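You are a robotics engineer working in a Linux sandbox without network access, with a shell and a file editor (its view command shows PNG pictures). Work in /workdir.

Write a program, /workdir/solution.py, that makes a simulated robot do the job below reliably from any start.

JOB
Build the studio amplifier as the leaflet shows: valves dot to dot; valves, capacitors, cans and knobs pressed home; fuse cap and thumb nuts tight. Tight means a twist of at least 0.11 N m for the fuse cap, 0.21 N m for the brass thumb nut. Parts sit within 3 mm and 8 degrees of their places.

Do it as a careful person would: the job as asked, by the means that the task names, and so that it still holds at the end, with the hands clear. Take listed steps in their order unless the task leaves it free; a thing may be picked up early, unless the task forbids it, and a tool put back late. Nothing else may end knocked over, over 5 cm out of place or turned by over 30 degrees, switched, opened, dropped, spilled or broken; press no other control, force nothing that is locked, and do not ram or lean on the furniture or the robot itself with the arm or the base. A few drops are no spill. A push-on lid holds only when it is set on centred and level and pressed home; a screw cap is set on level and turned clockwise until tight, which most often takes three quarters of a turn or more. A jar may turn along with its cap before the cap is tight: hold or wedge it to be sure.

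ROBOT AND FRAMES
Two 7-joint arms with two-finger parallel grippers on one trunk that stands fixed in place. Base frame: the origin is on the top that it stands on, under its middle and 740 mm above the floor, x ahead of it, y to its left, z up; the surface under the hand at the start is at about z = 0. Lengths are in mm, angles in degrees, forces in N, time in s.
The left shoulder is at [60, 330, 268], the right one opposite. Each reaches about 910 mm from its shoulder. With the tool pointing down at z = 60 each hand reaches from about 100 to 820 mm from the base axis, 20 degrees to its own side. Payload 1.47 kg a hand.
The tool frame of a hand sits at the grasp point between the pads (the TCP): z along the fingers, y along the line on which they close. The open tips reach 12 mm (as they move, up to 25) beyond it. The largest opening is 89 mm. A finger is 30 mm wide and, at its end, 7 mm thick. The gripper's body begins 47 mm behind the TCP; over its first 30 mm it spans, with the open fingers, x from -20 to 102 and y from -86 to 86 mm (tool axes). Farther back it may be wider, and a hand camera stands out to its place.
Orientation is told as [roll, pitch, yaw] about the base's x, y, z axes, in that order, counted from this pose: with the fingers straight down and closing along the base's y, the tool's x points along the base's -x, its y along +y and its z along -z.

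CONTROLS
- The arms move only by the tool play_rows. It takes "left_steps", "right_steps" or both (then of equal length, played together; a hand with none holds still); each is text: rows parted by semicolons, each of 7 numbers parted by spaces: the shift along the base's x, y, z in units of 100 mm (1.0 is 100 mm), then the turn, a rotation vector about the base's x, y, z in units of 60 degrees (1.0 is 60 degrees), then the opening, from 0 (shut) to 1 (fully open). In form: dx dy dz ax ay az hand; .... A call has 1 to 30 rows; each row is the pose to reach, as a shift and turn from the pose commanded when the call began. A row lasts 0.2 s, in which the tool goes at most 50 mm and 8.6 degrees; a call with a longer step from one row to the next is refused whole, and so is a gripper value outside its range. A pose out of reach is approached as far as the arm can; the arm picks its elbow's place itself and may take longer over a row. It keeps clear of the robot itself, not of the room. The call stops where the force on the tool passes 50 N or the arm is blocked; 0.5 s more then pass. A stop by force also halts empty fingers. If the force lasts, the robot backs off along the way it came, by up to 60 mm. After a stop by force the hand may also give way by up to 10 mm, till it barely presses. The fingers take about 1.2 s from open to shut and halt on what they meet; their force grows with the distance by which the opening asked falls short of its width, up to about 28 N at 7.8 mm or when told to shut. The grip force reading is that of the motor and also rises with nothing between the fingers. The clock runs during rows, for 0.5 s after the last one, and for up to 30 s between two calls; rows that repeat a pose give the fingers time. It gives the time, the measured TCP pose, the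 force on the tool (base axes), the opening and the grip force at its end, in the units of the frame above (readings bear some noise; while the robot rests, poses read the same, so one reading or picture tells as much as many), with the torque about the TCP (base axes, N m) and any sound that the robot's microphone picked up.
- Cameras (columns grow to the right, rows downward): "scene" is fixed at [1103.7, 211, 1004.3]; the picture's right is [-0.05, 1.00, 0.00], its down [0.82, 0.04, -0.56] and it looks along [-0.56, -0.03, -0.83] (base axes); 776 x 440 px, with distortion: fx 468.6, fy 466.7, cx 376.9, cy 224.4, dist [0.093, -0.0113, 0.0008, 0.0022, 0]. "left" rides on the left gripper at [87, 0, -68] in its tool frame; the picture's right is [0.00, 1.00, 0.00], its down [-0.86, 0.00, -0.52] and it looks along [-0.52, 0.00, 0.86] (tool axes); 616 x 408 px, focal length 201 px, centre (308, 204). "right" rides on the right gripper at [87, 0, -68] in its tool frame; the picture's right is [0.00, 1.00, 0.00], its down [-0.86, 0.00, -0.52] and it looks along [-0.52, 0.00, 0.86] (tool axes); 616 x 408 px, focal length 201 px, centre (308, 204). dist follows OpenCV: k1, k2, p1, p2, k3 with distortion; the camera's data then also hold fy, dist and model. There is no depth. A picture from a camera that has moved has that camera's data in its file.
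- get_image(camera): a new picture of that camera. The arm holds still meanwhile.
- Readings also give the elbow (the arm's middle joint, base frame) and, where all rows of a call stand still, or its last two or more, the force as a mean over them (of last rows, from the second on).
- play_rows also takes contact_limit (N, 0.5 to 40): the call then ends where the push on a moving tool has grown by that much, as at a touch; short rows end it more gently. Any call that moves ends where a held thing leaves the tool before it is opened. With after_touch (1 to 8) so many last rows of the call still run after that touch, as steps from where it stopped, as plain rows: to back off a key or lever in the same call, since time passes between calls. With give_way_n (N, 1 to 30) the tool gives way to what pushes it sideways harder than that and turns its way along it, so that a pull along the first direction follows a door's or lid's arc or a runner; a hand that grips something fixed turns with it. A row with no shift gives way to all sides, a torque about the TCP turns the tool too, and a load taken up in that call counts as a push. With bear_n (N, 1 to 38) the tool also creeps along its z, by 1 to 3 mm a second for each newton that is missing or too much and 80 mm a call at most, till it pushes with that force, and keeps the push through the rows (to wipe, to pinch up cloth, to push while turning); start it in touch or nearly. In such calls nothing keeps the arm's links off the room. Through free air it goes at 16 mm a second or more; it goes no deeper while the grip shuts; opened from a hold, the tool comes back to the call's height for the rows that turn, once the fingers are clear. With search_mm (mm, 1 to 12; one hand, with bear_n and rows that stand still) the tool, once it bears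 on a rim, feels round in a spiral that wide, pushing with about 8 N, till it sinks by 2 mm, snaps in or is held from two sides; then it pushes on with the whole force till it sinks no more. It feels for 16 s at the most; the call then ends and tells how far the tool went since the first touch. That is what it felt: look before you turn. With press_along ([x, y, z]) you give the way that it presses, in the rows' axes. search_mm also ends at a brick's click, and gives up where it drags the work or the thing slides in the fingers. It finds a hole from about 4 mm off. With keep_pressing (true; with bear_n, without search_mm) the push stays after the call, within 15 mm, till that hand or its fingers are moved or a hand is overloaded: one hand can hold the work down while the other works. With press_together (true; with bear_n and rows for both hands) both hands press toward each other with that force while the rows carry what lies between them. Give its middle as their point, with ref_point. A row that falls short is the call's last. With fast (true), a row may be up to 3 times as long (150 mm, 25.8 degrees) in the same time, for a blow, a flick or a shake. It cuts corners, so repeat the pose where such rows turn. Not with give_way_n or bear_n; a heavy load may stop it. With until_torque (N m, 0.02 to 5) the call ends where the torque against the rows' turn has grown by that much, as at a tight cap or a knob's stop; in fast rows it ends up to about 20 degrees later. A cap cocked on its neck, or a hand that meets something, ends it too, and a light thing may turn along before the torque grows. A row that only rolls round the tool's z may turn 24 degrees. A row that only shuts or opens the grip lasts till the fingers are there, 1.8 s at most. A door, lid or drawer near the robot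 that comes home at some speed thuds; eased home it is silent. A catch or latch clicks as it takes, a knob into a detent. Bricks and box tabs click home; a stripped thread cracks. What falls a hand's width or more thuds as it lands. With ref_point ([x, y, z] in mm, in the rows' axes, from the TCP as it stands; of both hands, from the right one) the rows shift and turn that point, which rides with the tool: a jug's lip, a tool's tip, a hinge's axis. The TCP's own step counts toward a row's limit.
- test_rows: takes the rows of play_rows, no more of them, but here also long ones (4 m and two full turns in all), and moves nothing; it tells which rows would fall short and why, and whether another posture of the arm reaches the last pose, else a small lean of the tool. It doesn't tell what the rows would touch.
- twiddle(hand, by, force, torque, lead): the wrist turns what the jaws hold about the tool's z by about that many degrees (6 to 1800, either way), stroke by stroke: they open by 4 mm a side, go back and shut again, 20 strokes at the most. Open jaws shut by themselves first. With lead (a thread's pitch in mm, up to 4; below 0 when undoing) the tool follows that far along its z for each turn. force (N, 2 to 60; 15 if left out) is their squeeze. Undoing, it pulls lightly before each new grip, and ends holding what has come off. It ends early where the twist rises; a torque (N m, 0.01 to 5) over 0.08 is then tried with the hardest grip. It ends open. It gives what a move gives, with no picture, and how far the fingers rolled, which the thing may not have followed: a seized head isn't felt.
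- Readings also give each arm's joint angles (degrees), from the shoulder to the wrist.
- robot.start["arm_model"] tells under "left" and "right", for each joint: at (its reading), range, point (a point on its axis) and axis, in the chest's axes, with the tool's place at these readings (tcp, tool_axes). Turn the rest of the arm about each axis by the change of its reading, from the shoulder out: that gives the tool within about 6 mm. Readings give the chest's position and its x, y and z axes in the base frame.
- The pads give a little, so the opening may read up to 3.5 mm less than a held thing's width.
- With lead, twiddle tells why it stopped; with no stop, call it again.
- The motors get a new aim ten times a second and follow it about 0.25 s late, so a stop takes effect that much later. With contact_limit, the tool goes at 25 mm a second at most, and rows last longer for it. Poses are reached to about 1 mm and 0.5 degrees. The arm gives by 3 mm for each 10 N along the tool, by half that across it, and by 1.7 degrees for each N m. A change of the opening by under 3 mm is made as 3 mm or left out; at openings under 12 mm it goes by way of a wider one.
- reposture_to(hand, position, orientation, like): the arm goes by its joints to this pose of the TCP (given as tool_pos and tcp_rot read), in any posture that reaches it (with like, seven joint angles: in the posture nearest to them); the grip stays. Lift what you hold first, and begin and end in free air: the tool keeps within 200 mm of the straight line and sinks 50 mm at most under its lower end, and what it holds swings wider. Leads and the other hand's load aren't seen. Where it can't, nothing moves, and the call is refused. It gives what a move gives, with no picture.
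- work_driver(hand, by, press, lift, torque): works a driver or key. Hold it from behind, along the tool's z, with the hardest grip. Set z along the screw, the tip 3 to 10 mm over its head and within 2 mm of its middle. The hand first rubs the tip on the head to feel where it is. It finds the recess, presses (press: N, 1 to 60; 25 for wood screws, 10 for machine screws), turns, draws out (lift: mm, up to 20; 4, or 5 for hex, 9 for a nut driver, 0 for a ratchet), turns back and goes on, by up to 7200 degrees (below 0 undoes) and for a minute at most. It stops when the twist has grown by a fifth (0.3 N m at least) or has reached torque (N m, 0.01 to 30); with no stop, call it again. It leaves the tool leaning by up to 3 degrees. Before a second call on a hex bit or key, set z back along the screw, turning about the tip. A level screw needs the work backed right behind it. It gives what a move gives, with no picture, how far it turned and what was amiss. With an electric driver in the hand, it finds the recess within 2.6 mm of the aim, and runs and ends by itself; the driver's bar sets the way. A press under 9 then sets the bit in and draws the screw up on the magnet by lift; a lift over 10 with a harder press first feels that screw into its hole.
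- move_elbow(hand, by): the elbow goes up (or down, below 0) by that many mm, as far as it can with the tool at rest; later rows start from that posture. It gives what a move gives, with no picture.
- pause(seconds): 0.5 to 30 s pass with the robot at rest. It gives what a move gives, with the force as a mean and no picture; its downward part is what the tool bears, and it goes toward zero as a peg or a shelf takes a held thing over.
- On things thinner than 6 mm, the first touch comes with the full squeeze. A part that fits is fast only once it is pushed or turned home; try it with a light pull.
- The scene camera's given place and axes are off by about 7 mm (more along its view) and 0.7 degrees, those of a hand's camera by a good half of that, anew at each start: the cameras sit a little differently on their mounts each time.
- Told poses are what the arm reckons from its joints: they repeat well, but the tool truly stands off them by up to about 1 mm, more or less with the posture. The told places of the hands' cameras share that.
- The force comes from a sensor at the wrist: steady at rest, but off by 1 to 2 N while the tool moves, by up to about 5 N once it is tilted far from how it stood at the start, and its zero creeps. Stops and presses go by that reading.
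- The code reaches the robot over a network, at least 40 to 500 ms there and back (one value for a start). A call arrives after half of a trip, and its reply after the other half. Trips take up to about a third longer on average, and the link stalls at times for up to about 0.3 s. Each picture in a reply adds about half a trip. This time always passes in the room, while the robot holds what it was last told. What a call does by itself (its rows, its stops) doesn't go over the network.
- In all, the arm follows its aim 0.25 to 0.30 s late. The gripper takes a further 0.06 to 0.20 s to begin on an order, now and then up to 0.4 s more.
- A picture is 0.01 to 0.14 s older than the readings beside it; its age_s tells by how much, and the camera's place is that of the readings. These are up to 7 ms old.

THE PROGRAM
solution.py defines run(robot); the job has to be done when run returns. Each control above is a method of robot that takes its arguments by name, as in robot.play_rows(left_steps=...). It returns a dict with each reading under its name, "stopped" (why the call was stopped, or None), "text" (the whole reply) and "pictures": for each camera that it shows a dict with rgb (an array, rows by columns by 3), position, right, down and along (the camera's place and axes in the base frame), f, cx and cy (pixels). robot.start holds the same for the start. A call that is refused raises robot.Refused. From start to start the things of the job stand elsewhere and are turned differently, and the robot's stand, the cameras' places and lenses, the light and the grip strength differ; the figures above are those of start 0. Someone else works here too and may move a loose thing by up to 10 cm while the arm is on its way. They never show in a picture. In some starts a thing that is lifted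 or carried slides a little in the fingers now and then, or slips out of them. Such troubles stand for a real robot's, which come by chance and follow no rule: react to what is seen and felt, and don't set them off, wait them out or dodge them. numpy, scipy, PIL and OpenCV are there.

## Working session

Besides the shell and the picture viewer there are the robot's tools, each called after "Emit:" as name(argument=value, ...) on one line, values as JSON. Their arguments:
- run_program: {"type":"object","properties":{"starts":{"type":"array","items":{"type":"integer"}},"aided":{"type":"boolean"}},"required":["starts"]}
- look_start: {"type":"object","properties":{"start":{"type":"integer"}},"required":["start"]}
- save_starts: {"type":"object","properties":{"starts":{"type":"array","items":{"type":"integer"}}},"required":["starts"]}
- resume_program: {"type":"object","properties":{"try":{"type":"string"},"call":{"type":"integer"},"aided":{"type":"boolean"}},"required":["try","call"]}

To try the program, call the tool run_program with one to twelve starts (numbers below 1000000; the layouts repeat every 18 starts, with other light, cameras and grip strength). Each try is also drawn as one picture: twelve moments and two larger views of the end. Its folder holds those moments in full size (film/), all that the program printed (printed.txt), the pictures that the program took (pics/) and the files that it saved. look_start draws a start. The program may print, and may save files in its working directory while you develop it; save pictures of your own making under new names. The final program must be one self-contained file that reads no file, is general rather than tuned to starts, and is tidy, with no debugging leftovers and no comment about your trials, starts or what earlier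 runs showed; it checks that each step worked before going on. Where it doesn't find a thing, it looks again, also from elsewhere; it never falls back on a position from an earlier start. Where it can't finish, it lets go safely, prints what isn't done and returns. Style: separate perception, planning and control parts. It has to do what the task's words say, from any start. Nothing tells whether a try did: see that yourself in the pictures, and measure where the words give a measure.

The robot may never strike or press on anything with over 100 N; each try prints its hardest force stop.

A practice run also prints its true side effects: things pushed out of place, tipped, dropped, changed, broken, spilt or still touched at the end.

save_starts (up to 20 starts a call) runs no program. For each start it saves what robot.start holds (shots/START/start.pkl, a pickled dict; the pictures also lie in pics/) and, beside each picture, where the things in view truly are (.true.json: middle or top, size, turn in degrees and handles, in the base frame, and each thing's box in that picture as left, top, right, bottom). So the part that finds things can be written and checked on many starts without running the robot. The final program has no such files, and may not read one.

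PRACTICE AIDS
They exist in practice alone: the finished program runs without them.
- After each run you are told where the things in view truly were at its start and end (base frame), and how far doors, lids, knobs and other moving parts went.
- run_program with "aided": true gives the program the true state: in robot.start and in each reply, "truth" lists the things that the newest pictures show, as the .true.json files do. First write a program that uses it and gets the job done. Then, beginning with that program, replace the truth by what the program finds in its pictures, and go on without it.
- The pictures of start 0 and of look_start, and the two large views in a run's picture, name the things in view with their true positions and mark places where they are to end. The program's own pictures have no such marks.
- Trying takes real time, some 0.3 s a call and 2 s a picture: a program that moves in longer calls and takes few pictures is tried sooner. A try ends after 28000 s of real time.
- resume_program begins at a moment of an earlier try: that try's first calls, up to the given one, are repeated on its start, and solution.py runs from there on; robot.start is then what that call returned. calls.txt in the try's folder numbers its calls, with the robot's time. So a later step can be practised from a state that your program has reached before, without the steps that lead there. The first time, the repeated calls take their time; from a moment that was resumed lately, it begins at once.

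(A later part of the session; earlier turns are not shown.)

Emit:
run_program(starts=[130,134,136,138,139,140,141,142,145,147,148,149], aided=true)

```text
start 130: the program ran to its end; ended at 1819 s after 886 calls; force stops 0; side effects: none; picture: runs/018_start130/film.png
truly, at the start (base frame, mm): amplifier chassis middle [400.0, 138.0, 92.0], turned 45.0 degrees; cartridge fuse middle [708.0, 161.0, 19.0], turned 56.0 degrees; valve guard middle [549.0, 424.0, 31.0], turned 47.0 degrees; can capacitor middle [370.0, -178.0, 16.0], turned 134.0 degrees; can capacitor middle [166.0, -159.0, 50.0], turned 45.0 degrees; driver valve middle [326.0, -76.0, 40.0], turned -146.0 degrees; driver valve middle [443.0, -92.0, 14.0], turned -33.0 degrees; rectifier valve middle [90.0, 69.0, 18.0], turned 47.0 degrees; output valve middle [230.0, -95.0, 65.0], turned 45.0 degrees; output valve middle [81.0, -103.0, 65.0], turned 45.0 degrees; fluted knob middle [650.0, 207.0, 29.0], turned 47.0 degrees; fluted knob middle [691.0, 251.0, 29.0], turned 47.0 degrees; fluted knob middle [732.0, 295.0, 29.0], turned 47.0 degrees; shield can middle [565.0, 328.0, 57.0], turned 47.0 degrees; shield can middle [633.0, 401.0, 57.0], turned 47.0 degrees; fuse cap middle [773.0, 339.0, 33.0], turned 47.0 degrees
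truly, at the end (base frame, mm): amplifier chassis middle [400.0, 138.0, 92.0], turned 45.0 degrees; valve guard middle [400.0, 139.0, 160.0], turned 45.0 degrees; can capacitor middle [375.0, 210.0, 80.0], turned -135.0 degrees; can capacitor middle [336.0, 170.0, 81.0], turned 45.0 degrees; driver valve middle [398.0, 40.0, 76.0], turned 45.0 degrees; rectifier valve middle [356.0, 94.0, 90.0], turned 45.0 degrees; output valve middle [443.0, 181.0, 95.0], turned 45.0 degrees; output valve middle [399.0, 138.0, 95.0], turned 45.0 degrees; fluted knob middle [510.0, 152.0, 62.0], turned 45.0 degrees; fluted knob middle [476.0, 118.0, 62.0], turned 44.0 degrees; fluted knob middle [442.0, 84.0, 62.0], turned 45.0 degrees; shield can middle [398.0, 40.0, 87.0], turned 47.0 degrees; shield can middle [352.0, -6.0, 87.0], turned 45.0 degrees; fuse cap middle [547.0, 189.0, 81.0], turned -144.0 degrees; brass thumb nut middle [470.0, 209.0, 178.0], turned -162.0 degrees; brass thumb nut middle [329.0, 67.0, 178.0], turned -41.0 degrees
Setback: the fingers missed the fuse cap.
The amplifier is built.

start 134: the program ran to its end; ended at 753 s after 437 calls; force stops 0; side effects: none; picture: runs/018_start134/film.png
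truly, at the start (base frame, mm): amplifier chassis middle [400.0, 138.0, 92.0], turned 45.0 degrees; cartridge fuse middle [809.0, 272.0, 19.0], turned 89.0 degrees; valve guard middle [584.0, 421.0, 31.0], turned 57.0 degrees; can capacitor middle [279.0, -187.0, 50.0], turned 45.0 degrees; can capacitor middle [180.0, -145.0, 50.0], turned 45.0 degrees; driver valve middle [226.0, -240.0, 46.0], turned 45.0 degrees; driver valve middle [308.0, -251.0, 40.0], turned 23.0 degrees; rectifier valve middle [120.0, 25.0, 54.0], turned -134.0 degrees; output valve middle [244.0, -81.0, 65.0], turned 45.0 degrees; output valve middle [95.0, -88.0, 65.0], turned 45.0 degrees; fluted knob middle [720.0, 224.0, 29.0], turned 57.0 degrees; fluted knob middle [753.0, 274.0, 29.0], turned 57.0 degrees; fluted knob middle [786.0, 324.0, 29.0], turned 57.0 degrees; shield can middle [615.0, 328.0, 57.0], turned 57.0 degrees; shield can middle [670.0, 412.0, 57.0], turned 57.0 degrees; fuse cap middle [819.0, 375.0, 33.0], turned 57.0 degrees
truly, at the end (base frame, mm): amplifier chassis middle [400.0, 138.0, 92.0], turned 45.0 degrees; valve guard middle [584.0, 421.0, 31.0], turned 57.0 degrees; can capacitor middle [335.0, 170.0, 81.0], turned 45.0 degrees; can capacitor middle [375.0, 209.0, 80.0], turned 45.0 degrees; driver valve middle [226.0, -240.0, 46.0], turned 45.0 degrees; driver valve middle [352.0, -6.0, 76.0], turned 45.0 degrees; rectifier valve middle [120.0, 25.0, 54.0], turned -134.0 degrees; output valve middle [244.0, -81.0, 65.0], turned 45.0 degrees; output valve middle [95.0, -88.0, 65.0], turned 45.0 degrees; fluted knob middle [510.0, 152.0, 62.0], turned 46.0 degrees; fluted knob middle [442.0, 84.0, 62.0], turned 46.0 degrees; fluted knob middle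 [476.0, 118.0, 62.0], turned 45.0 degrees; shield can middle [615.0, 328.0, 57.0], turned 57.0 degrees; shield can middle [670.0, 412.0, 57.0], turned 57.0 degrees; fuse cap middle [547.0, 189.0, 81.0], turned 113.0 degrees; brass thumb nut middle [674.0, 278.0, 28.0], turned 57.0 degrees
Setback: the capacitor slipped out of the fingers.
Setback: the arm falls short.
Setback: the arm falls short.
Setback: the arm falls short.
Setback: the arm falls short.
Setback: the arm falls short.
Setback: the arm falls short.
Setback: the arm falls short.
Setback: the arm falls short.
Setback: the arm falls short.
Setback: the arm falls short.
Setback: the arm falls short.
Setback: the arm falls short.
Setback: the arm falls short.
Setback: the arm falls short.
Not done: driver valve, shield can, shield can, rectifier valve, output valve, output valve, valve guard, thumb nut, thumb nut.

start 136: the program ran to its end; ended at 1392 s after 790 calls; force stops 0; side effects: none; picture: runs/018_start136/film.png
truly, at the start (base frame, mm): amplifier chassis middle [400.0, 138.0, 92.0], turned 45.0 degrees; cartridge fuse middle [755.0, 369.0, 24.0], turned 33.0 degrees; valve guard middle [602.0, 451.0, 31.0], turned 33.0 degrees; can capacitor middle [268.0, -11.0, 37.0], turned -68.0 degrees; can capacitor middle [168.0, -153.0, 50.0], turned 47.0 degrees; driver valve middle [330.0, -230.0, 40.0], turned 142.0 degrees; driver valve middle [359.0, -190.0, 40.0], turned 49.0 degrees; rectifier valve middle [121.0, 87.0, 54.0], turned -113.0 degrees; output valve middle [230.0, -88.0, 65.0], turned 47.0 degrees; output valve middle [81.0, -99.0, 65.0], turned 47.0 degrees; fluted knob middle [645.0, 216.0, 29.0], turned 33.0 degrees; fluted knob middle [696.0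, 248.0, 29.0], turned 33.0 degrees; fluted knob middle [746.0, 281.0, 29.0], turned 33.0 degrees; shield can middle [593.0, 354.0, 57.0], turned 33.0 degrees; shield can middle [677.0, 408.0, 57.0], turned 33.0 degrees; fuse cap middle [797.0, 313.0, 33.0], turned 33.0 degrees
truly, at the end (base frame, mm): amplifier chassis middle [400.0, 138.0, 92.0], turned 45.0 degrees; valve guard middle [400.0, 138.0, 160.0], turned 45.0 degrees; can capacitor middle [375.0, 210.0, 80.0], turned -135.0 degrees; can capacitor middle [336.0, 170.0, 81.0], turned 45.0 degrees; rectifier valve middle [356.0, 94.0, 90.0], turned 45.0 degrees; output valve middle [400.0, 138.0, 95.0], turned 45.0 degrees; output valve middle [443.0, 182.0, 95.0], turned 45.0 degrees; fluted knob middle [442.0, 84.0, 62.0], turned 45.0 degrees; fluted knob middle [476.0, 118.0, 62.0], turned 45.0 degrees; fluted knob middle [510.0, 152.0, 62.0], turned 46.0 degrees; shield can middle [398.0, 40.0, 87.0], turned 38.0 degrees; shield can middle [352.0, -6.0, 87.0], turned 43.0 degrees; fuse cap middle [547.0, 189.0, 81.0], turned 51.0 degrees; brass thumb nut middle [470.0, 209.0, 178.0], turned 19.0 degrees; brass thumb nut middle [329.0, 67.0, 178.0], turned 10.0 degrees; amplifier leaflet middle [389.0, 627.0, 133.0], turned 45.0 degrees
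The amplifier is built.

start 138: the program ran to its end; ended at 1392 s after 782 calls; force stops 0; side effects: none; picture: runs/018_start138/film.png
truly, at the start (base frame, mm): amplifier chassis middle [400.0, 138.0, 92.0], turned 45.0 degrees; cartridge fuse middle [792.0, 366.0, 24.0], turned 44.0 degrees; valve guard middle [624.0, 416.0, 31.0], turned 44.0 degrees; can capacitor middle [276.0, -189.0, 50.0], turned 43.0 degrees; can capacitor middle [179.0, -142.0, 50.0], turned 43.0 degrees; driver valve middle [221.0, -240.0, 46.0], turned 43.0 degrees; driver valve middle [372.0, -236.0, 14.0], turned -132.0 degrees; rectifier valve middle [82.0, 66.0, 18.0], turned 45.0 degrees; output valve middle [245.0, -81.0, 65.0], turned 43.0 degrees; output valve middle [96.0, -83.0, 65.0], turned 43.0 degrees; fluted knob middle [715.0, 194.0, 29.0], turned 44.0 degrees; fluted knob middle [758.0, 236.0, 29.0], turned 44.0 degrees; fluted knob middle [801.0, 278.0, 29.0], turned 44.0 degrees; shield can middle [635.0, 319.0, 57.0], turned 44.0 degrees; shield can middle [707.0, 388.0, 57.0], turned 44.0 degrees; fuse cap middle [844.0, 320.0, 33.0], turned 44.0 degrees
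truly, at the end (base frame, mm): amplifier chassis middle [400.0, 138.0, 92.0], turned 45.0 degrees; valve guard middle [400.0, 138.0, 160.0], turned 45.0 degrees; can capacitor middle [336.0, 171.0, 80.0], turned 45.0 degrees; can capacitor middle [375.0, 210.0, 80.0], turned 45.0 degrees; driver valve middle [352.0, -6.0, 76.0], turned 45.0 degrees; rectifier valve middle [356.0, 94.0, 90.0], turned 45.0 degrees; output valve middle [443.0, 182.0, 95.0], turned 45.0 degrees; output valve middle [400.0, 138.0, 95.0], turned 45.0 degrees; fluted knob middle [442.0, 84.0, 62.0], turned 45.0 degrees; fluted knob middle [476.0, 118.0, 62.0], turned 44.0 degrees; fluted knob middle [510.0, 152.0, 62.0], turned 45.0 degrees; shield can middle [352.0, -6.0, 87.0], turned 45.0 degrees; shield can middle [398.0, 40.0, 87.0], turned 44.0 degrees; fuse cap middle [547.0, 189.0, 81.0], turned 147.0 degrees; brass thumb nut middle [329.0, 67.0, 178.0], turned 148.0 degrees; brass thumb nut middle [470.0, 209.0, 178.0], turned -72.0 degrees
The amplifier is built.

start 139: the program ran to its end; ended at 1624 s after 870 calls; force stops 0; side effects: none; picture: runs/018_start139/film.png
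truly, at the start (base frame, mm): amplifier chassis middle [400.0, 138.0, 92.0], turned 45.0 degrees; cartridge fuse middle [751.0, 195.0, 19.0], turned -171.0 degrees; valve guard middle [570.0, 467.0, 31.0], turned 47.0 degrees; can capacitor middle [374.0, -183.0, 16.0], turned -53.0 degrees; can capacitor middle [173.0, -147.0, 50.0], turned 47.0 degrees; driver valve middle [222.0, -241.0, 46.0], turned 47.0 degrees; driver valve middle [267.0, -282.0, 40.0], turned 171.0 degrees; rectifier valve middle [216.0, 54.0, 51.0], turned 137.0 degrees; output valve middle [234.0, -81.0, 65.0], turned 47.0 degrees; output valve middle [86.0, -94.0, 65.0], turned 47.0 degrees; fluted knob middle [671.0, 250.0, 29.0], turned 47.0 degrees; fluted knob middle [712.0, 294.0, 29.0], turned 47.0 degrees; fluted knob middle [753.0, 338.0, 29.0], turned 47.0 degrees; shield can middle [585.0, 371.0, 57.0], turned 47.0 degrees; shield can middle [654.0, 444.0, 57.0], turned 47.0 degrees; fuse cap middle [794.0, 382.0, 33.0], turned 47.0 degrees
truly, at the end (base frame, mm): amplifier chassis middle [400.0, 138.0, 92.0], turned 45.0 degrees; valve guard middle [400.0, 138.0, 160.0], turned 44.0 degrees; can capacitor middle [375.0, 210.0, 80.0], turned 45.0 degrees; can capacitor middle [336.0, 170.0, 80.0], turned 45.0 degrees; rectifier valve middle [356.0, 94.0, 90.0], turned 45.0 degrees; output valve middle [443.0, 182.0, 95.0], turned 45.0 degrees; output valve middle [400.0, 138.0, 95.0], turned 45.0 degrees; fluted knob middle [442.0, 84.0, 62.0], turned 45.0 degrees; fluted knob middle [476.0, 118.0, 62.0], turned 44.0 degrees; fluted knob middle [510.0, 152.0, 62.0], turned 45.0 degrees; shield can middle [398.0, 40.0, 87.0], turned 45.0 degrees; shield can middle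 [352.0, -6.0, 87.0], turned 44.0 degrees; fuse cap middle [547.0, 189.0, 81.0], turned 53.0 degrees; brass thumb nut middle [470.0, 209.0, 178.0], turned 37.0 degrees; brass thumb nut middle [329.0, 67.0, 178.0], turned 14.0 degrees; amplifier leaflet middle [357.0, 569.0, 133.0], turned 35.0 degrees
Setback: the fingers missed the capacitor.
The amplifier is built.

start 140: the program ran to its end; ended at 1581 s after 734 calls; force stops 0; side effects: none; picture: runs/018_start140/film.png
truly, at the start (base frame, mm): amplifier chassis middle [400.0, 138.0, 92.0], turned 45.0 degrees; cartridge fuse middle [741.0, 419.0, 24.0], turned 58.0 degrees; valve guard middle [567.0, 429.0, 31.0], turned 58.0 degrees; can capacitor middle [278.0, -185.0, 50.0], turned 46.0 degrees; can capacitor middle [178.0, -144.0, 50.0], turned 46.0 degrees; driver valve middle [317.0, -235.0, 40.0], turned 16.0 degrees; driver valve middle [372.0, -188.0, 40.0], turned 47.0 degrees; rectifier valve middle [91.0, 78.0, 54.0], turned 20.0 degrees; output valve middle [241.0, -80.0, 65.0], turned 46.0 degrees; output valve middle [92.0, -89.0, 65.0], turned 46.0 degrees; fluted knob middle [706.0, 234.0, 29.0], turned 58.0 degrees; fluted knob middle [739.0, 285.0, 29.0], turned 58.0 degrees; fluted knob middle [771.0, 335.0, 29.0], turned 58.0 degrees; shield can middle [600.0, 337.0, 57.0], turned 58.0 degrees; shield can middle [653.0, 421.0, 57.0], turned 58.0 degrees; fuse cap middle [803.0, 386.0, 33.0], turned 58.0 degrees
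truly, at the end (base frame, mm): amplifier chassis middle [399.0, 138.0, 92.0], turned 45.0 degrees; valve guard middle [399.0, 139.0, 160.0], turned 45.0 degrees; can capacitor middle [375.0, 210.0, 80.0], turned 45.0 degrees; can capacitor middle [336.0, 170.0, 80.0], turned 45.0 degrees; rectifier valve middle [356.0, 94.0, 90.0], turned 45.0 degrees; output valve middle [443.0, 181.0, 95.0], turned 45.0 degrees; output valve middle [399.0, 138.0, 95.0], turned 45.0 degrees; fluted knob middle [510.0, 152.0, 62.0], turned 44.0 degrees; fluted knob middle [476.0, 118.0, 62.0], turned 44.0 degrees; fluted knob middle [442.0, 84.0, 62.0], turned 44.0 degrees; shield can middle [398.0, 40.0, 87.0], turned 47.0 degrees; shield can middle [352.0, -6.0, 87.0], turned 42.0 degrees; fuse cap middle [547.0, 189.0, 81.0], turned 64.0 degrees; brass thumb nut middle [329.0, 67.0, 178.0], turned -22.0 degrees; brass thumb nut middle [470.0, 209.0, 178.0], turned 48.0 degrees; amplifier leaflet middle [404.0, 588.0, 133.0], turned 56.0 degrees
Setback: the hand met something on its way to the knob.
The amplifier is built.

start 141: the program ran to its end; ended at 693 s after 416 calls; force stops 0; side effects: none; picture: runs/018_start141/film.png
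truly, at the start (base frame, mm): amplifier chassis middle [400.0, 138.0, 92.0], turned 45.0 degrees; cartridge fuse middle [761.0, 356.0, 24.0], turned 34.0 degrees; valve guard middle [605.0, 435.0, 31.0], turned 34.0 degrees; can capacitor middle [279.0, -187.0, 50.0], turned 45.0 degrees; can capacitor middle [180.0, -145.0, 50.0], turned 45.0 degrees; driver valve middle [226.0, -240.0, 46.0], turned 45.0 degrees; driver valve middle [332.0, -134.0, 46.0], turned 45.0 degrees; rectifier valve middle [147.0, 136.0, 54.0], turned 163.0 degrees; output valve middle [244.0, -81.0, 65.0], turned 45.0 degrees; output valve middle [339.0, -215.0, 59.0], turned 152.0 degrees; fluted knob middle [655.0, 200.0, 29.0], turned 34.0 degrees; fluted knob middle [704.0, 234.0, 29.0], turned 34.0 degrees; fluted knob middle [754.0, 267.0, 29.0], turned 34.0 degrees; shield can middle [598.0, 337.0, 57.0], turned 34.0 degrees; shield can middle [681.0, 393.0, 57.0], turned 34.0 degrees; fuse cap middle [804.0, 301.0, 33.0], turned 34.0 degrees
truly, at the end (base frame, mm): amplifier chassis middle [400.0, 138.0, 92.0], turned 45.0 degrees; valve guard middle [605.0, 435.0, 31.0], turned 34.0 degrees; can capacitor middle [375.0, 210.0, 80.0], turned 45.0 degrees; can capacitor middle [336.0, 170.0, 80.0], turned 45.0 degrees; driver valve middle [226.0, -240.0, 46.0], turned 45.0 degrees; driver valve middle [332.0, -134.0, 46.0], turned 45.0 degrees; rectifier valve middle [147.0, 136.0, 54.0], turned 163.0 degrees; output valve middle [244.0, -81.0, 65.0], turned 45.0 degrees; output valve middle [339.0, -215.0, 59.0], turned 152.0 degrees; fluted knob middle [510.0, 152.0, 62.0], turned 45.0 degrees; fluted knob middle [442.0, 84.0, 62.0], turned 45.0 degrees; fluted knob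 middle [476.0, 118.0, 62.0], turned 46.0 degrees; shield can middle [598.0, 337.0, 57.0], turned 34.0 degrees; shield can middle [681.0, 393.0, 57.0], turned 34.0 degrees; fuse cap middle [547.0, 189.0, 81.0], turned 53.0 degrees; brass thumb nut middle [633.0, 268.0, 28.0], turned 34.0 degrees
Setback: the knob slipped out of the fingers.
Setback: the arm falls short.
Setback: the arm falls short.
Setback: the arm falls short.
Setback: the arm falls short.
Setback: the arm falls short.
Setback: the arm falls short.
Setback: the arm falls short.
Setback: the arm falls short.
Setback: the arm falls short.
Setback: the arm falls short.
Setback: the arm falls short.
Setback: the arm falls short.
Setback: the arm falls short.
Setback: the arm falls short.
Not done: driver valve, driver valve, shield can, shield can, rectifier valve, output valve, output valve, valve guard, thumb nut, thumb nut.

start 142: the program ran to its end; ended at 1384 s after 738 calls; force stops 0; side effects: none; picture: runs/018_start142/film.png
truly, at the start (base frame, mm): amplifier chassis middle [433.0, 139.0, 92.0], turned -35.0 degrees; cartridge fuse middle [797.0, 365.0, 24.0], turned 32.0 degrees; valve guard middle [645.0, 449.0, 31.0], turned 32.0 degrees; can capacitor middle [279.0, -187.0, 50.0], turned 45.0 degrees; can capacitor middle [180.0, -145.0, 50.0], turned 45.0 degrees; driver valve middle [347.0, -213.0, 40.0], turned -61.0 degrees; driver valve middle [420.0, -80.0, 14.0], turned -52.0 degrees; rectifier valve middle [140.0, 91.0, 54.0], turned -40.0 degrees; output valve middle [244.0, -81.0, 65.0], turned 45.0 degrees; output valve middle [95.0, -88.0, 65.0], turned 45.0 degrees; fluted knob middle [686.0, 213.0, 29.0], turned 32.0 degrees; fluted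 knob middle [737.0, 245.0, 29.0], turned 32.0 degrees; fluted knob middle [788.0, 277.0, 29.0], turned 32.0 degrees; shield can middle [635.0, 352.0, 57.0], turned 32.0 degrees; shield can middle [719.0, 405.0, 57.0], turned 32.0 degrees; fuse cap middle [839.0, 309.0, 33.0], turned 32.0 degrees
truly, at the end (base frame, mm): amplifier chassis middle [433.0, 138.0, 92.0], turned -35.0 degrees; valve guard middle [433.0, 138.0, 160.0], turned -34.0 degrees; can capacitor middle [499.0, 175.0, 80.0], turned -35.0 degrees; can capacitor middle [453.0, 207.0, 80.0], turned -35.0 degrees; driver valve middle [283.0, 159.0, 76.0], turned -35.0 degrees; driver valve middle [336.0, 122.0, 76.0], turned -35.0 degrees; rectifier valve middle [382.0, 174.0, 90.0], turned -35.0 degrees; output valve middle [484.0, 103.0, 95.0], turned -35.0 degrees; output valve middle [432.0, 138.0, 95.0], turned -35.0 degrees; fluted knob middle [427.0, 60.0, 62.0], turned -36.0 degrees; fluted knob middle [387.0, 87.0, 62.0], turned -34.0 degrees; fluted knob middle [466.0, 32.0, 62.0], turned -35.0 degrees; shield can middle [336.0, 122.0, 87.0], turned -34.0 degrees; shield can middle [283.0, 159.0, 87.0], turned -35.0 degrees; fuse cap middle [509.0, 3.0, 81.0], turned 86.0 degrees; brass thumb nut middle [350.0, 195.0, 178.0], turned 121.0 degrees
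The amplifier is built.

start 145: the program ran to its end; ended at 1257 s after 717 calls; force stops 0; side effects: none; picture: runs/018_start145/film.png
truly, at the start (base frame, mm): amplifier chassis middle [414.0, 121.0, 92.0], turned 51.0 degrees; cartridge fuse middle [784.0, 372.0, 24.0], turned 37.0 degrees; valve guard middle [624.0, 442.0, 31.0], turned 37.0 degrees; can capacitor middle [409.0, -207.0, 16.0], turned -133.0 degrees; can capacitor middle [175.0, -146.0, 50.0], turned 44.0 degrees; driver valve middle [327.0, -232.0, 40.0], turned 72.0 degrees; driver valve middle [279.0, -269.0, 40.0], turned 30.0 degrees; rectifier valve middle [156.0, 132.0, 54.0], turned -87.0 degrees; output valve middle [239.0, -83.0, 65.0], turned 44.0 degrees; output valve middle [90.0, -89.0, 65.0], turned 44.0 degrees; fluted knob middle [686.0, 211.0, 29.0], turned 37.0 degrees; fluted knob middle [734.0, 247.0, 29.0], turned 37.0 degrees; fluted knob middle [782.0, 283.0, 29.0], turned 37.0 degrees; shield can middle [623.0, 345.0, 57.0], turned 37.0 degrees; shield can middle [703.0, 405.0, 57.0], turned 37.0 degrees; fuse cap middle [830.0, 319.0, 33.0], turned 37.0 degrees
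truly, at the end (base frame, mm): amplifier chassis middle [414.0, 121.0, 92.0], turned 51.0 degrees; valve guard middle [415.0, 121.0, 160.0], turned 51.0 degrees; can capacitor middle [382.0, 190.0, 80.0], turned -129.0 degrees; can capacitor middle [347.0, 146.0, 80.0], turned 51.0 degrees; rectifier valve middle [375.0, 73.0, 90.0], turned 51.0 degrees; output valve middle [453.0, 169.0, 95.0], turned 51.0 degrees; output valve middle [414.0, 120.0, 95.0], turned 51.0 degrees; fluted knob middle [461.0, 72.0, 62.0], turned 50.0 degrees; fluted knob middle [492.0, 109.0, 62.0], turned 58.0 degrees; fluted knob middle [522.0, 146.0, 62.0], turned 52.0 degrees; shield can middle [382.0, -27.0, 87.0], turned 51.0 degrees; shield can middle [422.0, 24.0, 87.0], turned 51.0 degrees; fuse cap middle [555.0, 187.0, 81.0], turned 125.0 degrees; brass thumb nut middle [477.0, 199.0, 178.0], turned 175.0 degrees; brass thumb nut middle [351.0, 43.0, 178.0], turned -75.0 degrees; amplifier leaflet middle [437.0, 591.0, 133.0], turned 29.0 degrees
The amplifier is built.

start 147: the program ran to its end; ended at 1480 s after 764 calls; force stops 0; side effects: none; picture: runs/018_start147/film.png
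truly, at the start (base frame, mm): amplifier chassis middle [400.0, 138.0, 92.0], turned 45.0 degrees; cartridge fuse middle [730.0, 402.0, 24.0], turned 54.0 degrees; valve guard middle [557.0, 423.0, 31.0], turned 54.0 degrees; can capacitor middle [322.0, -278.0, 16.0], turned -134.0 degrees; can capacitor middle [177.0, -139.0, 50.0], turned 44.0 degrees; driver valve middle [398.0, -79.0, 14.0], turned -52.0 degrees; driver valve middle [349.0, -204.0, 40.0], turned 14.0 degrees; rectifier valve middle [114.0, 91.0, 54.0], turned 116.0 degrees; output valve middle [242.0, -76.0, 65.0], turned 44.0 degrees; output valve middle [94.0, -80.0, 65.0], turned 44.0 degrees; fluted knob middle [683.0, 219.0, 29.0], turned 54.0 degrees; fluted knob middle [718.0, 268.0, 29.0], turned 54.0 degrees; fluted knob middle [754.0, 316.0, 29.0], turned 54.0 degrees; shield can middle [583.0, 329.0, 57.0], turned 54.0 degrees; shield can middle [642.0, 410.0, 57.0], turned 54.0 degrees; fuse cap middle [789.0, 365.0, 33.0], turned 54.0 degrees
truly, at the end (base frame, mm): amplifier chassis middle [400.0, 138.0, 92.0], turned 45.0 degrees; valve guard middle [400.0, 138.0, 160.0], turned 45.0 degrees; can capacitor middle [375.0, 210.0, 80.0], turned 45.0 degrees; can capacitor middle [336.0, 170.0, 80.0], turned 45.0 degrees; rectifier valve middle [356.0, 94.0, 90.0], turned 45.0 degrees; output valve middle [443.0, 181.0, 95.0], turned 45.0 degrees; output valve middle [399.0, 138.0, 95.0], turned 45.0 degrees; fluted knob middle [442.0, 84.0, 62.0], turned 44.0 degrees; fluted knob middle [476.0, 118.0, 62.0], turned 45.0 degrees; fluted knob middle [510.0, 152.0, 62.0], turned 45.0 degrees; shield can middle [398.0, 40.0, 87.0], turned 45.0 degrees; shield can middle [352.0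, -6.0, 87.0], turned 45.0 degrees; fuse cap middle [547.0, 189.0, 81.0], turned 65.0 degrees; brass thumb nut middle [470.0, 208.0, 178.0], turned -61.0 degrees; brass thumb nut middle [329.0, 67.0, 178.0], turned -10.0 degrees; amplifier leaflet middle [431.0, 634.0, 133.0], turned 37.0 degrees
The amplifier is built.

start 148: the program ran to its end; ended at 1480 s after 853 calls; force stops 0; side effects: none; picture: runs/018_start148/film.png
truly, at the start (base frame, mm): amplifier chassis middle [400.0, 138.0, 92.0], turned 45.0 degrees; cartridge fuse middle [708.0, 161.0, 19.0], turned 56.0 degrees; valve guard middle [549.0, 424.0, 31.0], turned 47.0 degrees; can capacitor middle [370.0, -178.0, 16.0], turned 134.0 degrees; can capacitor middle [166.0, -159.0, 50.0], turned 45.0 degrees; driver valve middle [326.0, -76.0, 40.0], turned -146.0 degrees; driver valve middle [443.0, -92.0, 14.0], turned -33.0 degrees; rectifier valve middle [90.0, 69.0, 18.0], turned 47.0 degrees; output valve middle [230.0, -96.0, 65.0], turned 45.0 degrees; output valve middle [81.0, -103.0, 65.0], turned 45.0 degrees; fluted knob middle [650.0, 207.0, 29.0], turned 47.0 degrees; fluted knob middle [691.0, 251.0, 29.0], turned 47.0 degrees; fluted knob middle [732.0, 295.0, 29.0], turned 47.0 degrees; shield can middle [565.0, 327.0, 57.0], turned 47.0 degrees; shield can middle [633.0, 401.0, 57.0], turned 47.0 degrees; fuse cap middle [773.0, 339.0, 33.0], turned 47.0 degrees
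truly, at the end (base frame, mm): amplifier chassis middle [400.0, 138.0, 92.0], turned 45.0 degrees; valve guard middle [400.0, 138.0, 160.0], turned 45.0 degrees; can capacitor middle [375.0, 210.0, 80.0], turned 45.0 degrees; can capacitor middle [336.0, 170.0, 80.0], turned 45.0 degrees; rectifier valve middle [356.0, 94.0, 90.0], turned 45.0 degrees; output valve middle [443.0, 181.0, 95.0], turned 45.0 degrees; output valve middle [399.0, 138.0, 95.0], turned 45.0 degrees; fluted knob middle [476.0, 118.0, 62.0], turned 45.0 degrees; fluted knob middle [510.0, 152.0, 62.0], turned 45.0 degrees; fluted knob middle [442.0, 84.0, 62.0], turned 46.0 degrees; shield can middle [398.0, 40.0, 87.0], turned 45.0 degrees; shield can middle [352.0, -6.0, 87.0], turned 46.0 degrees; fuse cap middle [547.0, 189.0, 81.0], turned 57.0 degrees; brass thumb nut middle [470.0, 208.0, 178.0], turned 137.0 degrees; brass thumb nut middle [329.0, 67.0, 178.0], turned 118.0 degrees; amplifier leaflet middle [321.0, 573.0, 133.0], turned 36.0 degrees
The amplifier is built.

start 149: the program ran to its end; ended at 1448 s after 816 calls; force stops 0; side effects: none; picture: runs/018_start149/film.png
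truly, at the start (base frame, mm): amplifier chassis middle [400.0, 138.0, 92.0], turned 45.0 degrees; cartridge fuse middle [735.0, 396.0, 24.0], turned 43.0 degrees; valve guard middle [569.0, 449.0, 31.0], turned 43.0 degrees; can capacitor middle [310.0, -249.0, 16.0], turned -49.0 degrees; can capacitor middle [164.0, -132.0, 50.0], turned 41.0 degrees; driver valve middle [372.0, -182.0, 40.0], turned 51.0 degrees; driver valve middle [316.0, -133.0, 46.0], turned 41.0 degrees; rectifier valve middle [100.0, 80.0, 54.0], turned 77.0 degrees; output valve middle [232.0, -73.0, 65.0], turned 41.0 degrees; output valve middle [84.0, -70.0, 65.0], turned 41.0 degrees; fluted knob middle [655.0, 225.0, 29.0], turned 43.0 degrees; fluted knob middle [699.0, 266.0, 29.0], turned 43.0 degrees; fluted knob middle [743.0, 307.0, 29.0], turned 43.0 degrees; shield can middle [578.0, 352.0, 57.0], turned 43.0 degrees; shield can middle [651.0, 420.0, 57.0], turned 43.0 degrees; fuse cap middle [787.0, 348.0, 33.0], turned 43.0 degrees
truly, at the end (base frame, mm): amplifier chassis middle [399.0, 138.0, 92.0], turned 45.0 degrees; valve guard middle [400.0, 138.0, 160.0], turned 45.0 degrees; can capacitor middle [375.0, 210.0, 80.0], turned 45.0 degrees; can capacitor middle [336.0, 170.0, 80.0], turned 45.0 degrees; rectifier valve middle [356.0, 94.0, 90.0], turned 45.0 degrees; output valve middle [443.0, 182.0, 95.0], turned 45.0 degrees; output valve middle [399.0, 138.0, 95.0], turned 45.0 degrees; fluted knob middle [510.0, 152.0, 62.0], turned 45.0 degrees; fluted knob middle [442.0, 84.0, 62.0], turned 45.0 degrees; fluted knob middle [476.0, 118.0, 62.0], turned 44.0 degrees; shield can middle [352.0, -6.0, 87.0], turned 46.0 degrees; shield can middle [398.0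, 40.0, 87.0], turned 46.0 degrees; fuse cap middle [547.0, 189.0, 81.0], turned 51.0 degrees; brass thumb nut middle [470.0, 209.0, 178.0], turned -113.0 degrees; brass thumb nut middle [329.0, 67.0, 178.0], turned -91.0 degrees; amplifier leaflet middle [397.0, 604.0, 133.0], turned 34.0 degrees
Setback: the fingers missed the knob.
Setback: there is no clear way for the hand.
The amplifier is built.
```

```bash
cd /workdir && cp final_017.py solution.py && for s in 134 141; do echo == $s; n=$(grep -n "falls short" runs/018_start$s/log.txt | head -1 | cut -d: -f1); sed -n "$((n-16)),$((n+14))p" runs/018_start$s/log.txt | cut -c1-430; done
```

```text
== 134
  #353 t657 r repo1  p[ 468.7 -621.5  419.6] h30.0 l0.2 F[-0.5  0.1  0. ] T[0.0, -0.1, 0.02] w35.6 q[-33   8  -3  75   1  96 114]
  #354 t658 r play2 fast p[ 471.4 -618.7  419.6] h29.9 l0.2 F[-0.9  0.  -0.2] T[0.0, -0.16, 0.02] w35.6 q[-32   9  -3  74   0  97 115]
  #355 t663 l play20 fast p[ 275.9 -107.6  420.1] h-177.8 l32.6 F[ 0.8 -0.5  1. ] T[0.1, -0.02, -0.04] w88.8 q[ 37  22  19  61  22 115  64]
  #356 t666 l play11 fast p[ 256.  -244.3  179.7] h-188.8 l35.2 F[0.4 0.1 0.6] T[0.0, -0.04, 0.03] w88.8 q[51 53 20 52 13 97 56]
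  pic p088_l_examinedrivervalve.pkl call357
  #358 t669 l play12 fast p[ 237.3 -213.   181.3] h-109.6 l34.9 F[ 0.3 -0.1  0.2] T[0.07, 0.02, -0.08] w88.8 q[ 49  10  19 123  45  28 101]
  pic p089_l_examinedrivervalve.pkl call359
  #360 t673 l play15 fast p[ 245.1 -281.8  181.6] h-246.6 l3.1 F[-0.1  0.7  0.7] T[-0.14, -0.01, 0.0] w88.8 q[ 58  42  24  68 -15  77  14]
  pic p090_l_examinedrivervalve.pkl call361
EXAMINE driver valve True 0.61 e[ 0.5  0.2 -0. ] yaw0.8 tilt0.0/0 [ 226.5 -239.8    6.    45.8    0. ] mark 0.8
GRASP driver valve right from tilt0 [ 226.5 -239.8   46. ] spin-200 pitch10 cost6.3 open42 to tilt0 seat20.0 [ 311.  -167.1]
  #362 t679 l play24 fast p[ 238.2 -260.8  247.5] h-246.6 l3.0 F[0.  0.8 0.6] T[-0.16, 0.01, -0.01] w88.8 q[ 57  35  25  68 -13  83  14] ['left hand out of reach, approached as far as the arm can: row 2 (row 2: the arm would meet the other arm; short by 14.0 mm and 0.0 degrees)']
  #363 t680 l play9 fast p[ 238.2 -260.9  247.8] h-246.6 l3.1 F[-0.2  0.6  0.5] T[-0.12, -0.03, -0.01] w88.8 q[ 57  35  25  67 -14  84  14] ['left hand out of reach, approached as far as the arm can: row 1 (row 1: the arm would meet the other arm; short by 40.0 mm and 9.0 degrees)']
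  #364 t681 l play5 fast p[ 238.3 -259.8  248.5] h-246.6 l3.1 F[0.1 0.2 0.6] T[-0.07, 0.01, -0.01] w88.8 q[ 57  35  25  68 -13  84  14] ['left hand out of reach, approached as far as the arm can: row 1 (row 1: the arm would meet the other arm; short by 38.0 mm and 1.0 degrees)']
  #365 t682 l play22 fast p[ 238.3 -259.9  248.6] h-246.6 l3.1 F[-0.1  0.2  0.6] T[-0.07, -0.02, -0.01] w88.8 q[ 57  35  25  68 -13  84  14] ['left hand out of reach, approached as far as the arm can: row 1 (row 1: the arm would meet the other arm; short by 42.0 mm and 0.0 degrees)']
  #366 t682 l play9 fast p[ 238.3 -259.9  248.6] h-246.6 l3.1 F[0.2 0.2 0.5] T[-0.07, 0.02, -0.01] w88.8 q[ 57  35  25  68 -13  84  14] ['left hand out of reach, approached as far as the arm can: row 1 (row 1: the arm would meet the other arm; short by 41.0 mm and 9.0 degrees)']
!! Setback: the arm falls short.
RECOVER
STOCK () []
STEP driver valve (-70, -68) cpu90
GRASP driver valve right from tilt0 [ 226.5 -239.8   46. ] spin-200 pitch10 cost6.3 open42 to tilt0 seat20.0 [ 311.  -167.1]
  #367 t684 l play22 fast p[ 238.3 -259.9  248.6] h-246.6 l3.1 F[0.1 0.1 0.3] T[-0.05, 0.02, -0.01] w88.8 q[ 57  35  25  68 -13  84  14] ['left hand out of reach, approached as far as the arm can: row 1 (row 1: the arm would meet the other arm; short by 42.0 mm and 0.0 degrees)']
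  #368 t685 l play9 fast p[ 238.3 -259.9  248.6] h-246.6 l3.1 F[0.1 0.3 0.4] T[-0.08, 0.02, -0.01] w88.8 q[ 57  35  25  68 -13  84  14] ['left hand out of reach, approached as far as the arm can: row 1 (row 1: the arm would meet the other arm; short by 41.0 mm and 9.0 degrees)']
  #369 t686 l play5 fast p[ 238.3 -259.9  248.6] h-246.6 l3.1 F[-0.1  0.2  0.6] T[-0.07, -0.02, -0.02] w88.8 q[ 57  35  25  68 -13  84  14] ['left hand out of reach, approached as far as the arm can: row 1 (row 1: the arm would meet the other arm; short by 39.0 mm and 1.0 degrees)']
  #370 t687 l play22 fast p[ 238.3 -259.9  248.6] h-246.6 l3.1 F[0.2 0.1 0.5] T[-0.05, 0.03, -0.01] w88.8 q[ 57  35  25  68 -13  84  14] ['left hand out of reach, approached as far as the arm can: row 1 (row 1: the arm would meet the other arm; short by 42.0 mm and 0.0 degrees)']
  #371 t688 l play9 fast p[ 238.3 -259.9  248.6] h-246.6 l3.1 F[0.  0.2 0.5] T[-0.07, -0.01, -0.01] w88.8 q[ 57  35  25  68 -13  84  14] ['left hand out of reach, approached as far as the arm can: row 1 (row 1: the arm would meet the other arm; short by 41.0 mm and 9.0 degrees)']
!! Setback: the arm falls short.
RECOVER
STOCK () []
STEP driver valve (-70, -68) cpu91
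GRASP driver valve right from tilt0 [ 226.5 -239.8   46. ] spin-200 pitch10 cost6.3 open42 to tilt0 seat20.0 [ 311.  -167.1]
== 141
  #332 t598 r repo1  p[ 469.4 -619.9  420.4] h30.1 l0.1 F[-0.1  0.2 -0.2] T[-0.05, -0.02, 0.01] w40.9 q[-34   8  -2  75   0  97 114]
  #333 t599 r play2 fast p[ 470.5 -619.9  419.8] h30.1 l0.2 F[ 0.  -0.1 -0.3] T[0.0, -0.02, 0.0] w40.9 q[-33   9  -2  75   0  97 114]
  #334 t604 l play20 fast p[ 275.1 -109.   419.6] h-177.9 l32.5 F[-1.5 -0.4  2.2] T[0.05, -0.37, -0.02] w88.7 q[ 31  23  29  61  19 114  66]
  #335 t607 l play11 fast p[ 255.1 -246.2  179.8] h-189.0 l34.9 F[-1.9 -0.8  2.1] T[0.08, -0.4, -0.1] w88.7 q[48 54 27 51  8 97 59]
  pic p080_l_examinedrivervalve.pkl call336
  #337 t610 l play12 fast p[ 235.7 -213.9  180.8] h-109.8 l35.0 F[ 0.4 -0.4  1.2] T[0.13, 0.02, -0.04] w88.7 q[ 42  11  27 123  43  27 102]
  pic p081_l_examinedrivervalve.pkl call338
  #339 t614 l play15 fast p[ 245.  -283.3  182.4] h-246.8 l3.1 F[-0.2 -0.1  0.6] T[0.0, -0.02, 0.01] w88.7 q[ 54  43  31  67 -20  78  17]
  pic p082_l_examinedrivervalve.pkl call340
EXAMINE driver valve True 0.50 e[ 0.9 -1.2 -0. ] yaw1.6 tilt0.0/0 [ 226.9 -241.2    6.    46.6    0. ] mark 1.8
GRASP driver valve right from tilt0 [ 226.9 -241.2   46. ] spin-180 pitch10 cost6.5 open42 to tilt0 seat20.0 [183.4  10.5]
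  #341 t620 l play24 fast p[ 238.6 -261.6  247.9] h-246.7 l3.0 F[-0.4  0.1  0.6] T[-0.01, -0.05, 0.0] w88.7 q[ 51  37  35  67 -19  85  17] ['left hand out of reach, approached as far as the arm can: row 2 (row 2: the arm would meet the other arm; short by 14.0 mm and 0.0 degrees)']
  #342 t620 l play9 fast p[ 238.3 -260.6  247.9] h-246.8 l3.1 F[-0.3  0.2  0.7] T[-0.03, -0.04, 0.0] w88.7 q[ 51  37  35  67 -19  85  17] ['left hand out of reach, approached as far as the arm can: row 1 (row 1: the arm would meet the other arm; short by 39.0 mm and 9.0 degrees)']
  #343 t622 l play5 fast p[ 238.3 -260.6  247.8] h-246.7 l3.1 F[-0.3  0.1  0.5] T[-0.02, -0.04, 0.0] w88.7 q[ 51  37  35  67 -19  85  17] ['left hand out of reach, approached as far as the arm can: row 1 (row 1: the arm would meet the other arm; short by 39.0 mm and 1.0 degrees)']
  #344 t622 l play22 fast p[ 238.3 -260.6  247.8] h-246.7 l3.1 F[-0.3  0.1  0.6] T[-0.02, -0.05, 0.0] w88.7 q[ 51  37  35  67 -19  85  17] ['left hand out of reach, approached as far as the arm can: row 1 (row 1: the arm would meet the other arm; short by 42.0 mm and 0.0 degrees)']
  #345 t623 l play9 fast p[ 238.3 -260.6  247.8] h-246.7 l3.1 F[-0.3  0.2  0.6] T[-0.04, -0.05, 0.0] w88.7 q[ 51  37  35  67 -19  85  17] ['left hand out of reach, approached as far as the arm can: row 1 (row 1: the arm would meet the other arm; short by 41.0 mm and 9.0 degrees)']
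!! Setback: the arm falls short.
RECOVER
STOCK () []
STEP driver valve (-135, -68) cpu83
GRASP driver valve right from tilt0 [ 226.9 -241.2   46. ] spin-180 pitch10 cost6.5 open42 to tilt0 seat20.0 [183.4  10.5]
  #346 t625 l play22 fast p[ 238.3 -260.6  247.8] h-246.8 l3.1 F[-0.2  0.1  0.6] T[-0.01, -0.04, 0.0] w88.7 q[ 51  37  35  67 -19  85  17] ['left hand out of reach, approached as far as the arm can: row 1 (row 1: the arm would meet the other arm; short by 42.0 mm and 0.0 degrees)']
  #347 t626 l play9 fast p[ 238.3 -260.6  247.8] h-246.7 l3.1 F[-0.2  0.1  0.5] T[-0.01, -0.03, 0.0] w88.7 q[ 51  37  35  67 -19  85  17] ['left hand out of reach, approached as far as the arm can: row 1 (row 1: the arm would meet the other arm; short by 41.0 mm and 9.0 degrees)']
  #348 t627 l play5 fast p[ 238.3 -260.6  247.8] h-246.7 l3.1 F[-0.2  0.   0.6] T[-0.01, -0.03, 0.0] w88.7 q[ 51  37  35  67 -19  85  17] ['left hand out of reach, approached as far as the arm can: row 1 (row 1: the arm would meet the other arm; short by 39.0 mm and 1.0 degrees)']
  #349 t628 l play22 fast p[ 238.3 -260.6  247.8] h-246.7 l3.1 F[-0.3 -0.1  0.6] T[0.01, -0.05, 0.0] w88.7 q[ 51  37  35  67 -19  85  17] ['left hand out of reach, approached as far as the arm can: row 1 (row 1: the arm would meet the other arm; short by 42.0 mm and 0.0 degrees)']
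  #350 t629 l play9 fast p[ 238.3 -260.6  247.8] h-246.8 l3.1 F[-0.3  0.   0.5] T[-0.01, -0.04, 0.0] w88.7 q[ 51  37  35  67 -19  85  17] ['left hand out of reach, approached as far as the arm can: row 1 (row 1: the arm would meet the other arm; short by 41.0 mm and 9.0 degrees)']
!! Setback: the arm falls short.
RECOVER
STOCK () []
STEP driver valve (-135, -68) cpu84
GRASP driver valve right from tilt0 [ 226.9 -241.2   46. ] spin-180 pitch10 cost6.5 open42 to tilt0 seat20.0 [183.4  10.5]
```

```bash
cd /workdir && cat runs/01[2-8]_*/log.txt | grep -o "(row [0-9]*: [a-z ]*\|blocked ([a-z ]*" | sed 's/row [0-9]*: //' | sort | uniq -c; grep -n "other arm" runs/01[2-8]_*/log.txt | grep -v "018_start134\|018_start141" | cut -c1-330 | sed 's/F\[.*w[0-9.]* q/q/; s/hand out of reach, approached as far as the arm can//' | head -70
```

```text
      2 (the arm is stretched
    189 (the arm would meet the other arm
      3 (the arm would meet the robot
      2 blocked (arm near the other arm
runs/012_start69/log.txt:511:  #394 t700 r play11 fast p[143.6 136.9 346.7] h0.5 l25.0 q[ 50  -3  41 104 -23  80 -86] ['right : row 6 (row 6: the arm would meet the other arm; short by 9.0 mm and 0.0 degrees)']
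runs/012_start69/log.txt:514:  #397 t704 r play9 fast p[143.6 135.8 347.4] h0.5 l25.0 q[ 72  -3  19 104 -24  80 -85] ['right : row 4 (row 4: the arm would meet the other arm; short by 29.0 mm and 0.0 degrees)']
runs/012_start69/log.txt:525:  #406 t725 r play9 fast p[145.3 135.4 281.4] h0.2 l0.2 q[  63   -1   16  109    0   72 -101] ['right : row 5 (row 5: the arm would meet the other arm; short by 8.0 mm and 0.0 degrees)']
runs/012_start71/log.txt:427:  #332 t680 l play15 fast p[ 219.3 -205.2  231. ] h-234.1 l25.9 q[ 56  48  30  51 -10 110  26] ['left : row 11 (row 11: the arm would meet the other arm; short by 2.0 mm and 12.0 degrees)']
runs/012_start71/log.txt:428:  #333 t682 l play6 fast p[ 219.4 -205.1  230.7] h-234.0 l26.0 q[ 56  48  30  50 -10 110  26] ['left : row 1 (row 1: the arm would meet the other arm; short by 42.0 mm and 0.0 degrees)']
runs/012_start71/log.txt:429:  #334 t683 l play5 fast p[ 219.4 -205.1  230.7] h-234.0 l26.0 q[ 56  48  30  50 -10 110  26] ['left : row 1 (row 1: the arm would meet the other arm; short by 2.0 mm and 13.0 degrees)']
runs/012_start71/log.txt:432:  #335 t684 l play6 fast p[ 219.4 -205.1  230.7] h-234.0 l26.0 q[ 56  48  30  51 -10 110  26] ['left : row 1 (row 1: the arm would meet the other arm; short by 9.0 mm and 14.0 degrees)']
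runs/012_start71/log.txt:433:  #336 t686 l play6 fast p[ 215.8 -192.4  257.8] h-234.0 l25.9 q[ 54  44  31  52  -9 112  26] ['left : row 1 (row 1: the arm would meet the other arm; short by 10.0 mm and 0.0 degrees)']
runs/012_start71/log.txt:434:  #337 t687 l play7 fast p[ 215.5 -192.6  258.3] h-234.0 l26.0 q[ 54  44  31  52  -9 112  26] ['left : row 1 (row 1: the arm would meet the other arm; short by 15.0 mm and 14.0 degrees)']
runs/012_start73/log.txt:517:  #398 t746 r play11 fast p[151.2 133.1 330.7] h-0.4 l24.9 q[ 30  -6  58 107 -20  76 -87] ['right : row 7 (row 7: the arm would meet the other arm; short by 32.0 mm and 0.0 degrees)']
runs/012_start73/log.txt:520:  #401 t751 r play9 fast p[150.7 132.5 331.8] h-0.6 l25.4 q[ 74  -3  17 106 -25  78 -83] ['right : row 4 (row 4: the arm would meet the other arm; short by 13.0 mm and 0.0 degrees)']
runs/013_start78/log.txt:290:  #224 t529 r play8 fast p[108.3 142.4 382.9] h-2.0 l35.3 q[ 90   2  12  94 -34  93 -75] ['right : row 3 (row 3: the arm would meet the other arm; short by 25.0 mm and 0.0 degrees)']
runs/013_start78/log.txt:293:  #227 t534 r play10 fast p[108.1 142.2 381.7] h-1.9 l35.1 q[ 89   2  13  96 -34  92 -75] ['right : row 5 (row 5: the arm would meet the other arm; short by 24.0 mm and 0.0 degrees)']
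runs/013_start89/log.txt:434:  #356 t799 l play15 fast p[ 219.  -205.4  229.6] h-239.5 l25.4 q[ 68  45   6  50   1 110  14] ['left : row 11 (row 11: the arm would meet the other arm; short by 1.0 mm and 7.0 degrees)']
runs/013_start89/log.txt:435:  #357 t800 l play6 fast p[ 219.1 -205.4  229.8] h-239.4 l25.4 q[ 68  45   6  50   1 110  14] ['left : row 1 (row 1: the arm would meet the other arm; short by 42.0 mm and 0.0 degrees)']
runs/013_start89/log.txt:436:  #358 t802 l play7 fast p[ 219.1 -205.4  229.9] h-239.4 l25.4 q[ 68  45   6  50   1 110  14] ['left : row 3 (row 3: the arm would meet the other arm; short by 1.0 mm and 7.0 degrees)']
runs/013_start89/log.txt:439:  #359 t804 l play22 fast p[ 219.1 -205.4  229.9] h-239.4 l25.4 q[ 68  45   6  50   1 110  14] ['left : row 1 (row 1: the arm would meet the other arm; short by 41.0 mm and 0.0 degrees)']
runs/014_start92/log.txt:552:  #436 t1007 r play5 fast p[ -5.5 136.4 302.3] h-201.9 l35.2 q[ 26 -17  51 122  51  72  80] ['right : row 1 (row 1: the arm would meet the other arm; short by 5.0 mm and 0.0 degrees)']
runs/014_start92/log.txt:555:  #439 t1013 r play10 fast p[ -4.9 135.3 301.6] h-202.4 l34.8 q[ 78 -10   5 123  39  63  89] ['right : row 7 (row 7: the arm would meet the other arm; short by 24.0 mm and 0.0 degrees)']
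runs/014_start92/log.txt:556:  #440 t1014 r play4 fast p[ -5.  135.3 302.1] h-202.4 l34.8 q[ 78 -10   5 123  39  63  89] ['right : row 1 (row 1: the arm would meet the other arm; short by 43.0 mm and 3.0 degrees)']
runs/014_start92/log.txt:559:  #443 t1018 r play6 fast p[ -2.3 142.5 358.8] h-195.1 l35.0 q[ 79  -7   3 110  36  75  88] ['right : row 2 (row 2: the arm would meet the other arm; short by 41.0 mm and 0.0 degrees)']
runs/014_start92/log.txt:590:  #463 t1069 r play6 fast p[  1.  141.8 194.6] h-195.4 l35.1 q[ 86   0  -2 128  44  54  72] ['right : row 1 (row 1: the arm would meet the other arm; short by 42.0 mm and 0.0 degrees)']
runs/014_start92/log.txt:612:  #478 t1106 r play6 fast p[ -0.8 141.6 218.1] h-195.4 l35.0 q[ 80  -2   4 126  42  58  75] ['right : row 5 (row 5: the arm would meet the other arm; short by 25.0 mm and 0.0 degrees)']
runs/014_start97/log.txt:449:  #371 t931 l play9 fast p[ 124.1 -126.7  269.9] h-226.8 l0.2 q[ 52  -4  29 114   2  70  34] ['left : row 6 (row 6: the arm would meet the other arm; short by 45.0 mm and 0.0 degrees)']
runs/015_start105/log.txt:511:  #396 t760 r play11 fast p[144.4 137.7 348.4] h0.5 l24.9 q[ 53  -3  38 103 -24  80 -86] ['right : row 6 (row 6: the arm would meet the other arm; short by 9.0 mm and 0.0 degrees)']
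runs/015_start105/log.txt:514:  #399 t765 r play12 fast p[145.3 137.1 348.3] h0.2 l25.0 q[ 73  -2  18 103 -25  81 -85] ['right : row 7 (row 7: the arm would meet the other arm; short by 29.0 mm and 0.0 degrees)']
runs/015_start105/log.txt:525:  #408 t787 r play9 fast p[145.9 135.6 281.4] h1.4 l0.3 q[  64   -1   16  109    0   72 -102] ['right : row 5 (row 5: the arm would meet the other arm; short by 8.0 mm and 0.0 degrees)']
runs/015_start109/log.txt:616:  #488 t963 r play11 fast p[151.6 131.9 335.2] h-0.7 l25.1 q[ 16 -10  69 107 -16  76 -91] ['right : row 7 (row 7: the arm would meet the other arm; short by 37.0 mm and 0.0 degrees)']
runs/015_start109/log.txt:619:  #491 t968 r play12 fast p[151.3 132.7 335.4] h-1.0 l24.9 q[ 70  -3  20 106 -24  79 -84] ['right : row 7 (row 7: the arm would meet the other arm; short by 15.0 mm and 0.0 degrees)']
runs/015_start112/log.txt:307:  #237 t479 l play19 fast p[ 178.  -156.5  229.8] h-196.8 l0.4 q[ 37   8  41 110  -6  65  64] ['stopped in row 16: the arm was blocked (arm near the other arm)']
runs/016_start114/log.txt:523:  #408 t843 r play12 fast p[107.7 135.  353.9] h-1.9 l19.1 q[ 50  -2  43 100 -18  84 -83] ['right : row 8 (row 8: the arm would meet the other arm; short by 39.0 mm and 4.0 degrees)']
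runs/016_start114/log.txt:526:  #411 t849 r play11 fast p[109.  143.  376.2] h-1.9 l34.8 q[ 82   2  20  96 -34  91 -75] ['right : row 6 (row 6: the arm would meet the other arm; short by 19.0 mm and 0.0 degrees)']
runs/016_start120/log.txt:97:  #73 t168 r play11 fast p[ 68.8  54.7 279.3] h-82.0 l26.6 q[ 82   5   9 102  -4 100  -6] ['right : row 6 (row 6: the arm would meet the other arm; short by 5.0 mm and 17.0 degrees)']
runs/016_start120/log.txt:98:  #74 t169 r play8 fast p[ 68.4  55.  279.5] h-81.9 l26.6 q[ 82   5   9 102  -4 100  -6] ['right : row 1 (row 1: the arm would meet the other arm; short by 6.0 mm and 17.0 degrees)']
runs/016_start123/log.txt:595:  #471 t962 r play10 fast p[144.8 138.5 372. ] h0.2 l24.7 q[ 63  -2  28  98 -24  84 -86] ['right : row 6 (row 6: the arm would meet the other arm; short by 24.0 mm and 0.0 degrees)', 'stopped in row 6: t
runs/016_start123/log.txt:606:  #480 t987 r play9 fast p[146.4 136.2 276. ] h1.2 l0.3 q[  58   -1   22  110    0   71 -102] ['right : row 6 (row 6: the arm would meet the other arm; short by 45.0 mm and 0.0 degrees)']
runs/018_start145/log.txt:540:  #419 t771 r play11 fast p[151.  133.2 327.6] h-0.7 l25.0 q[ 16 -10  69 108 -16  75 -90] ['right : row 7 (row 7: the arm would meet the other arm; short by 28.0 mm and 0.0 degrees)']
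runs/018_start145/log.txt:543:  #422 t776 r play10 fast p[150.7 133.  328.3] h-0.5 l25.1 q[ 69  -3  21 107 -25  78 -84] ['right : row 5 (row 5: the arm would meet the other arm; short by 9.0 mm and 0.0 degrees)']
```

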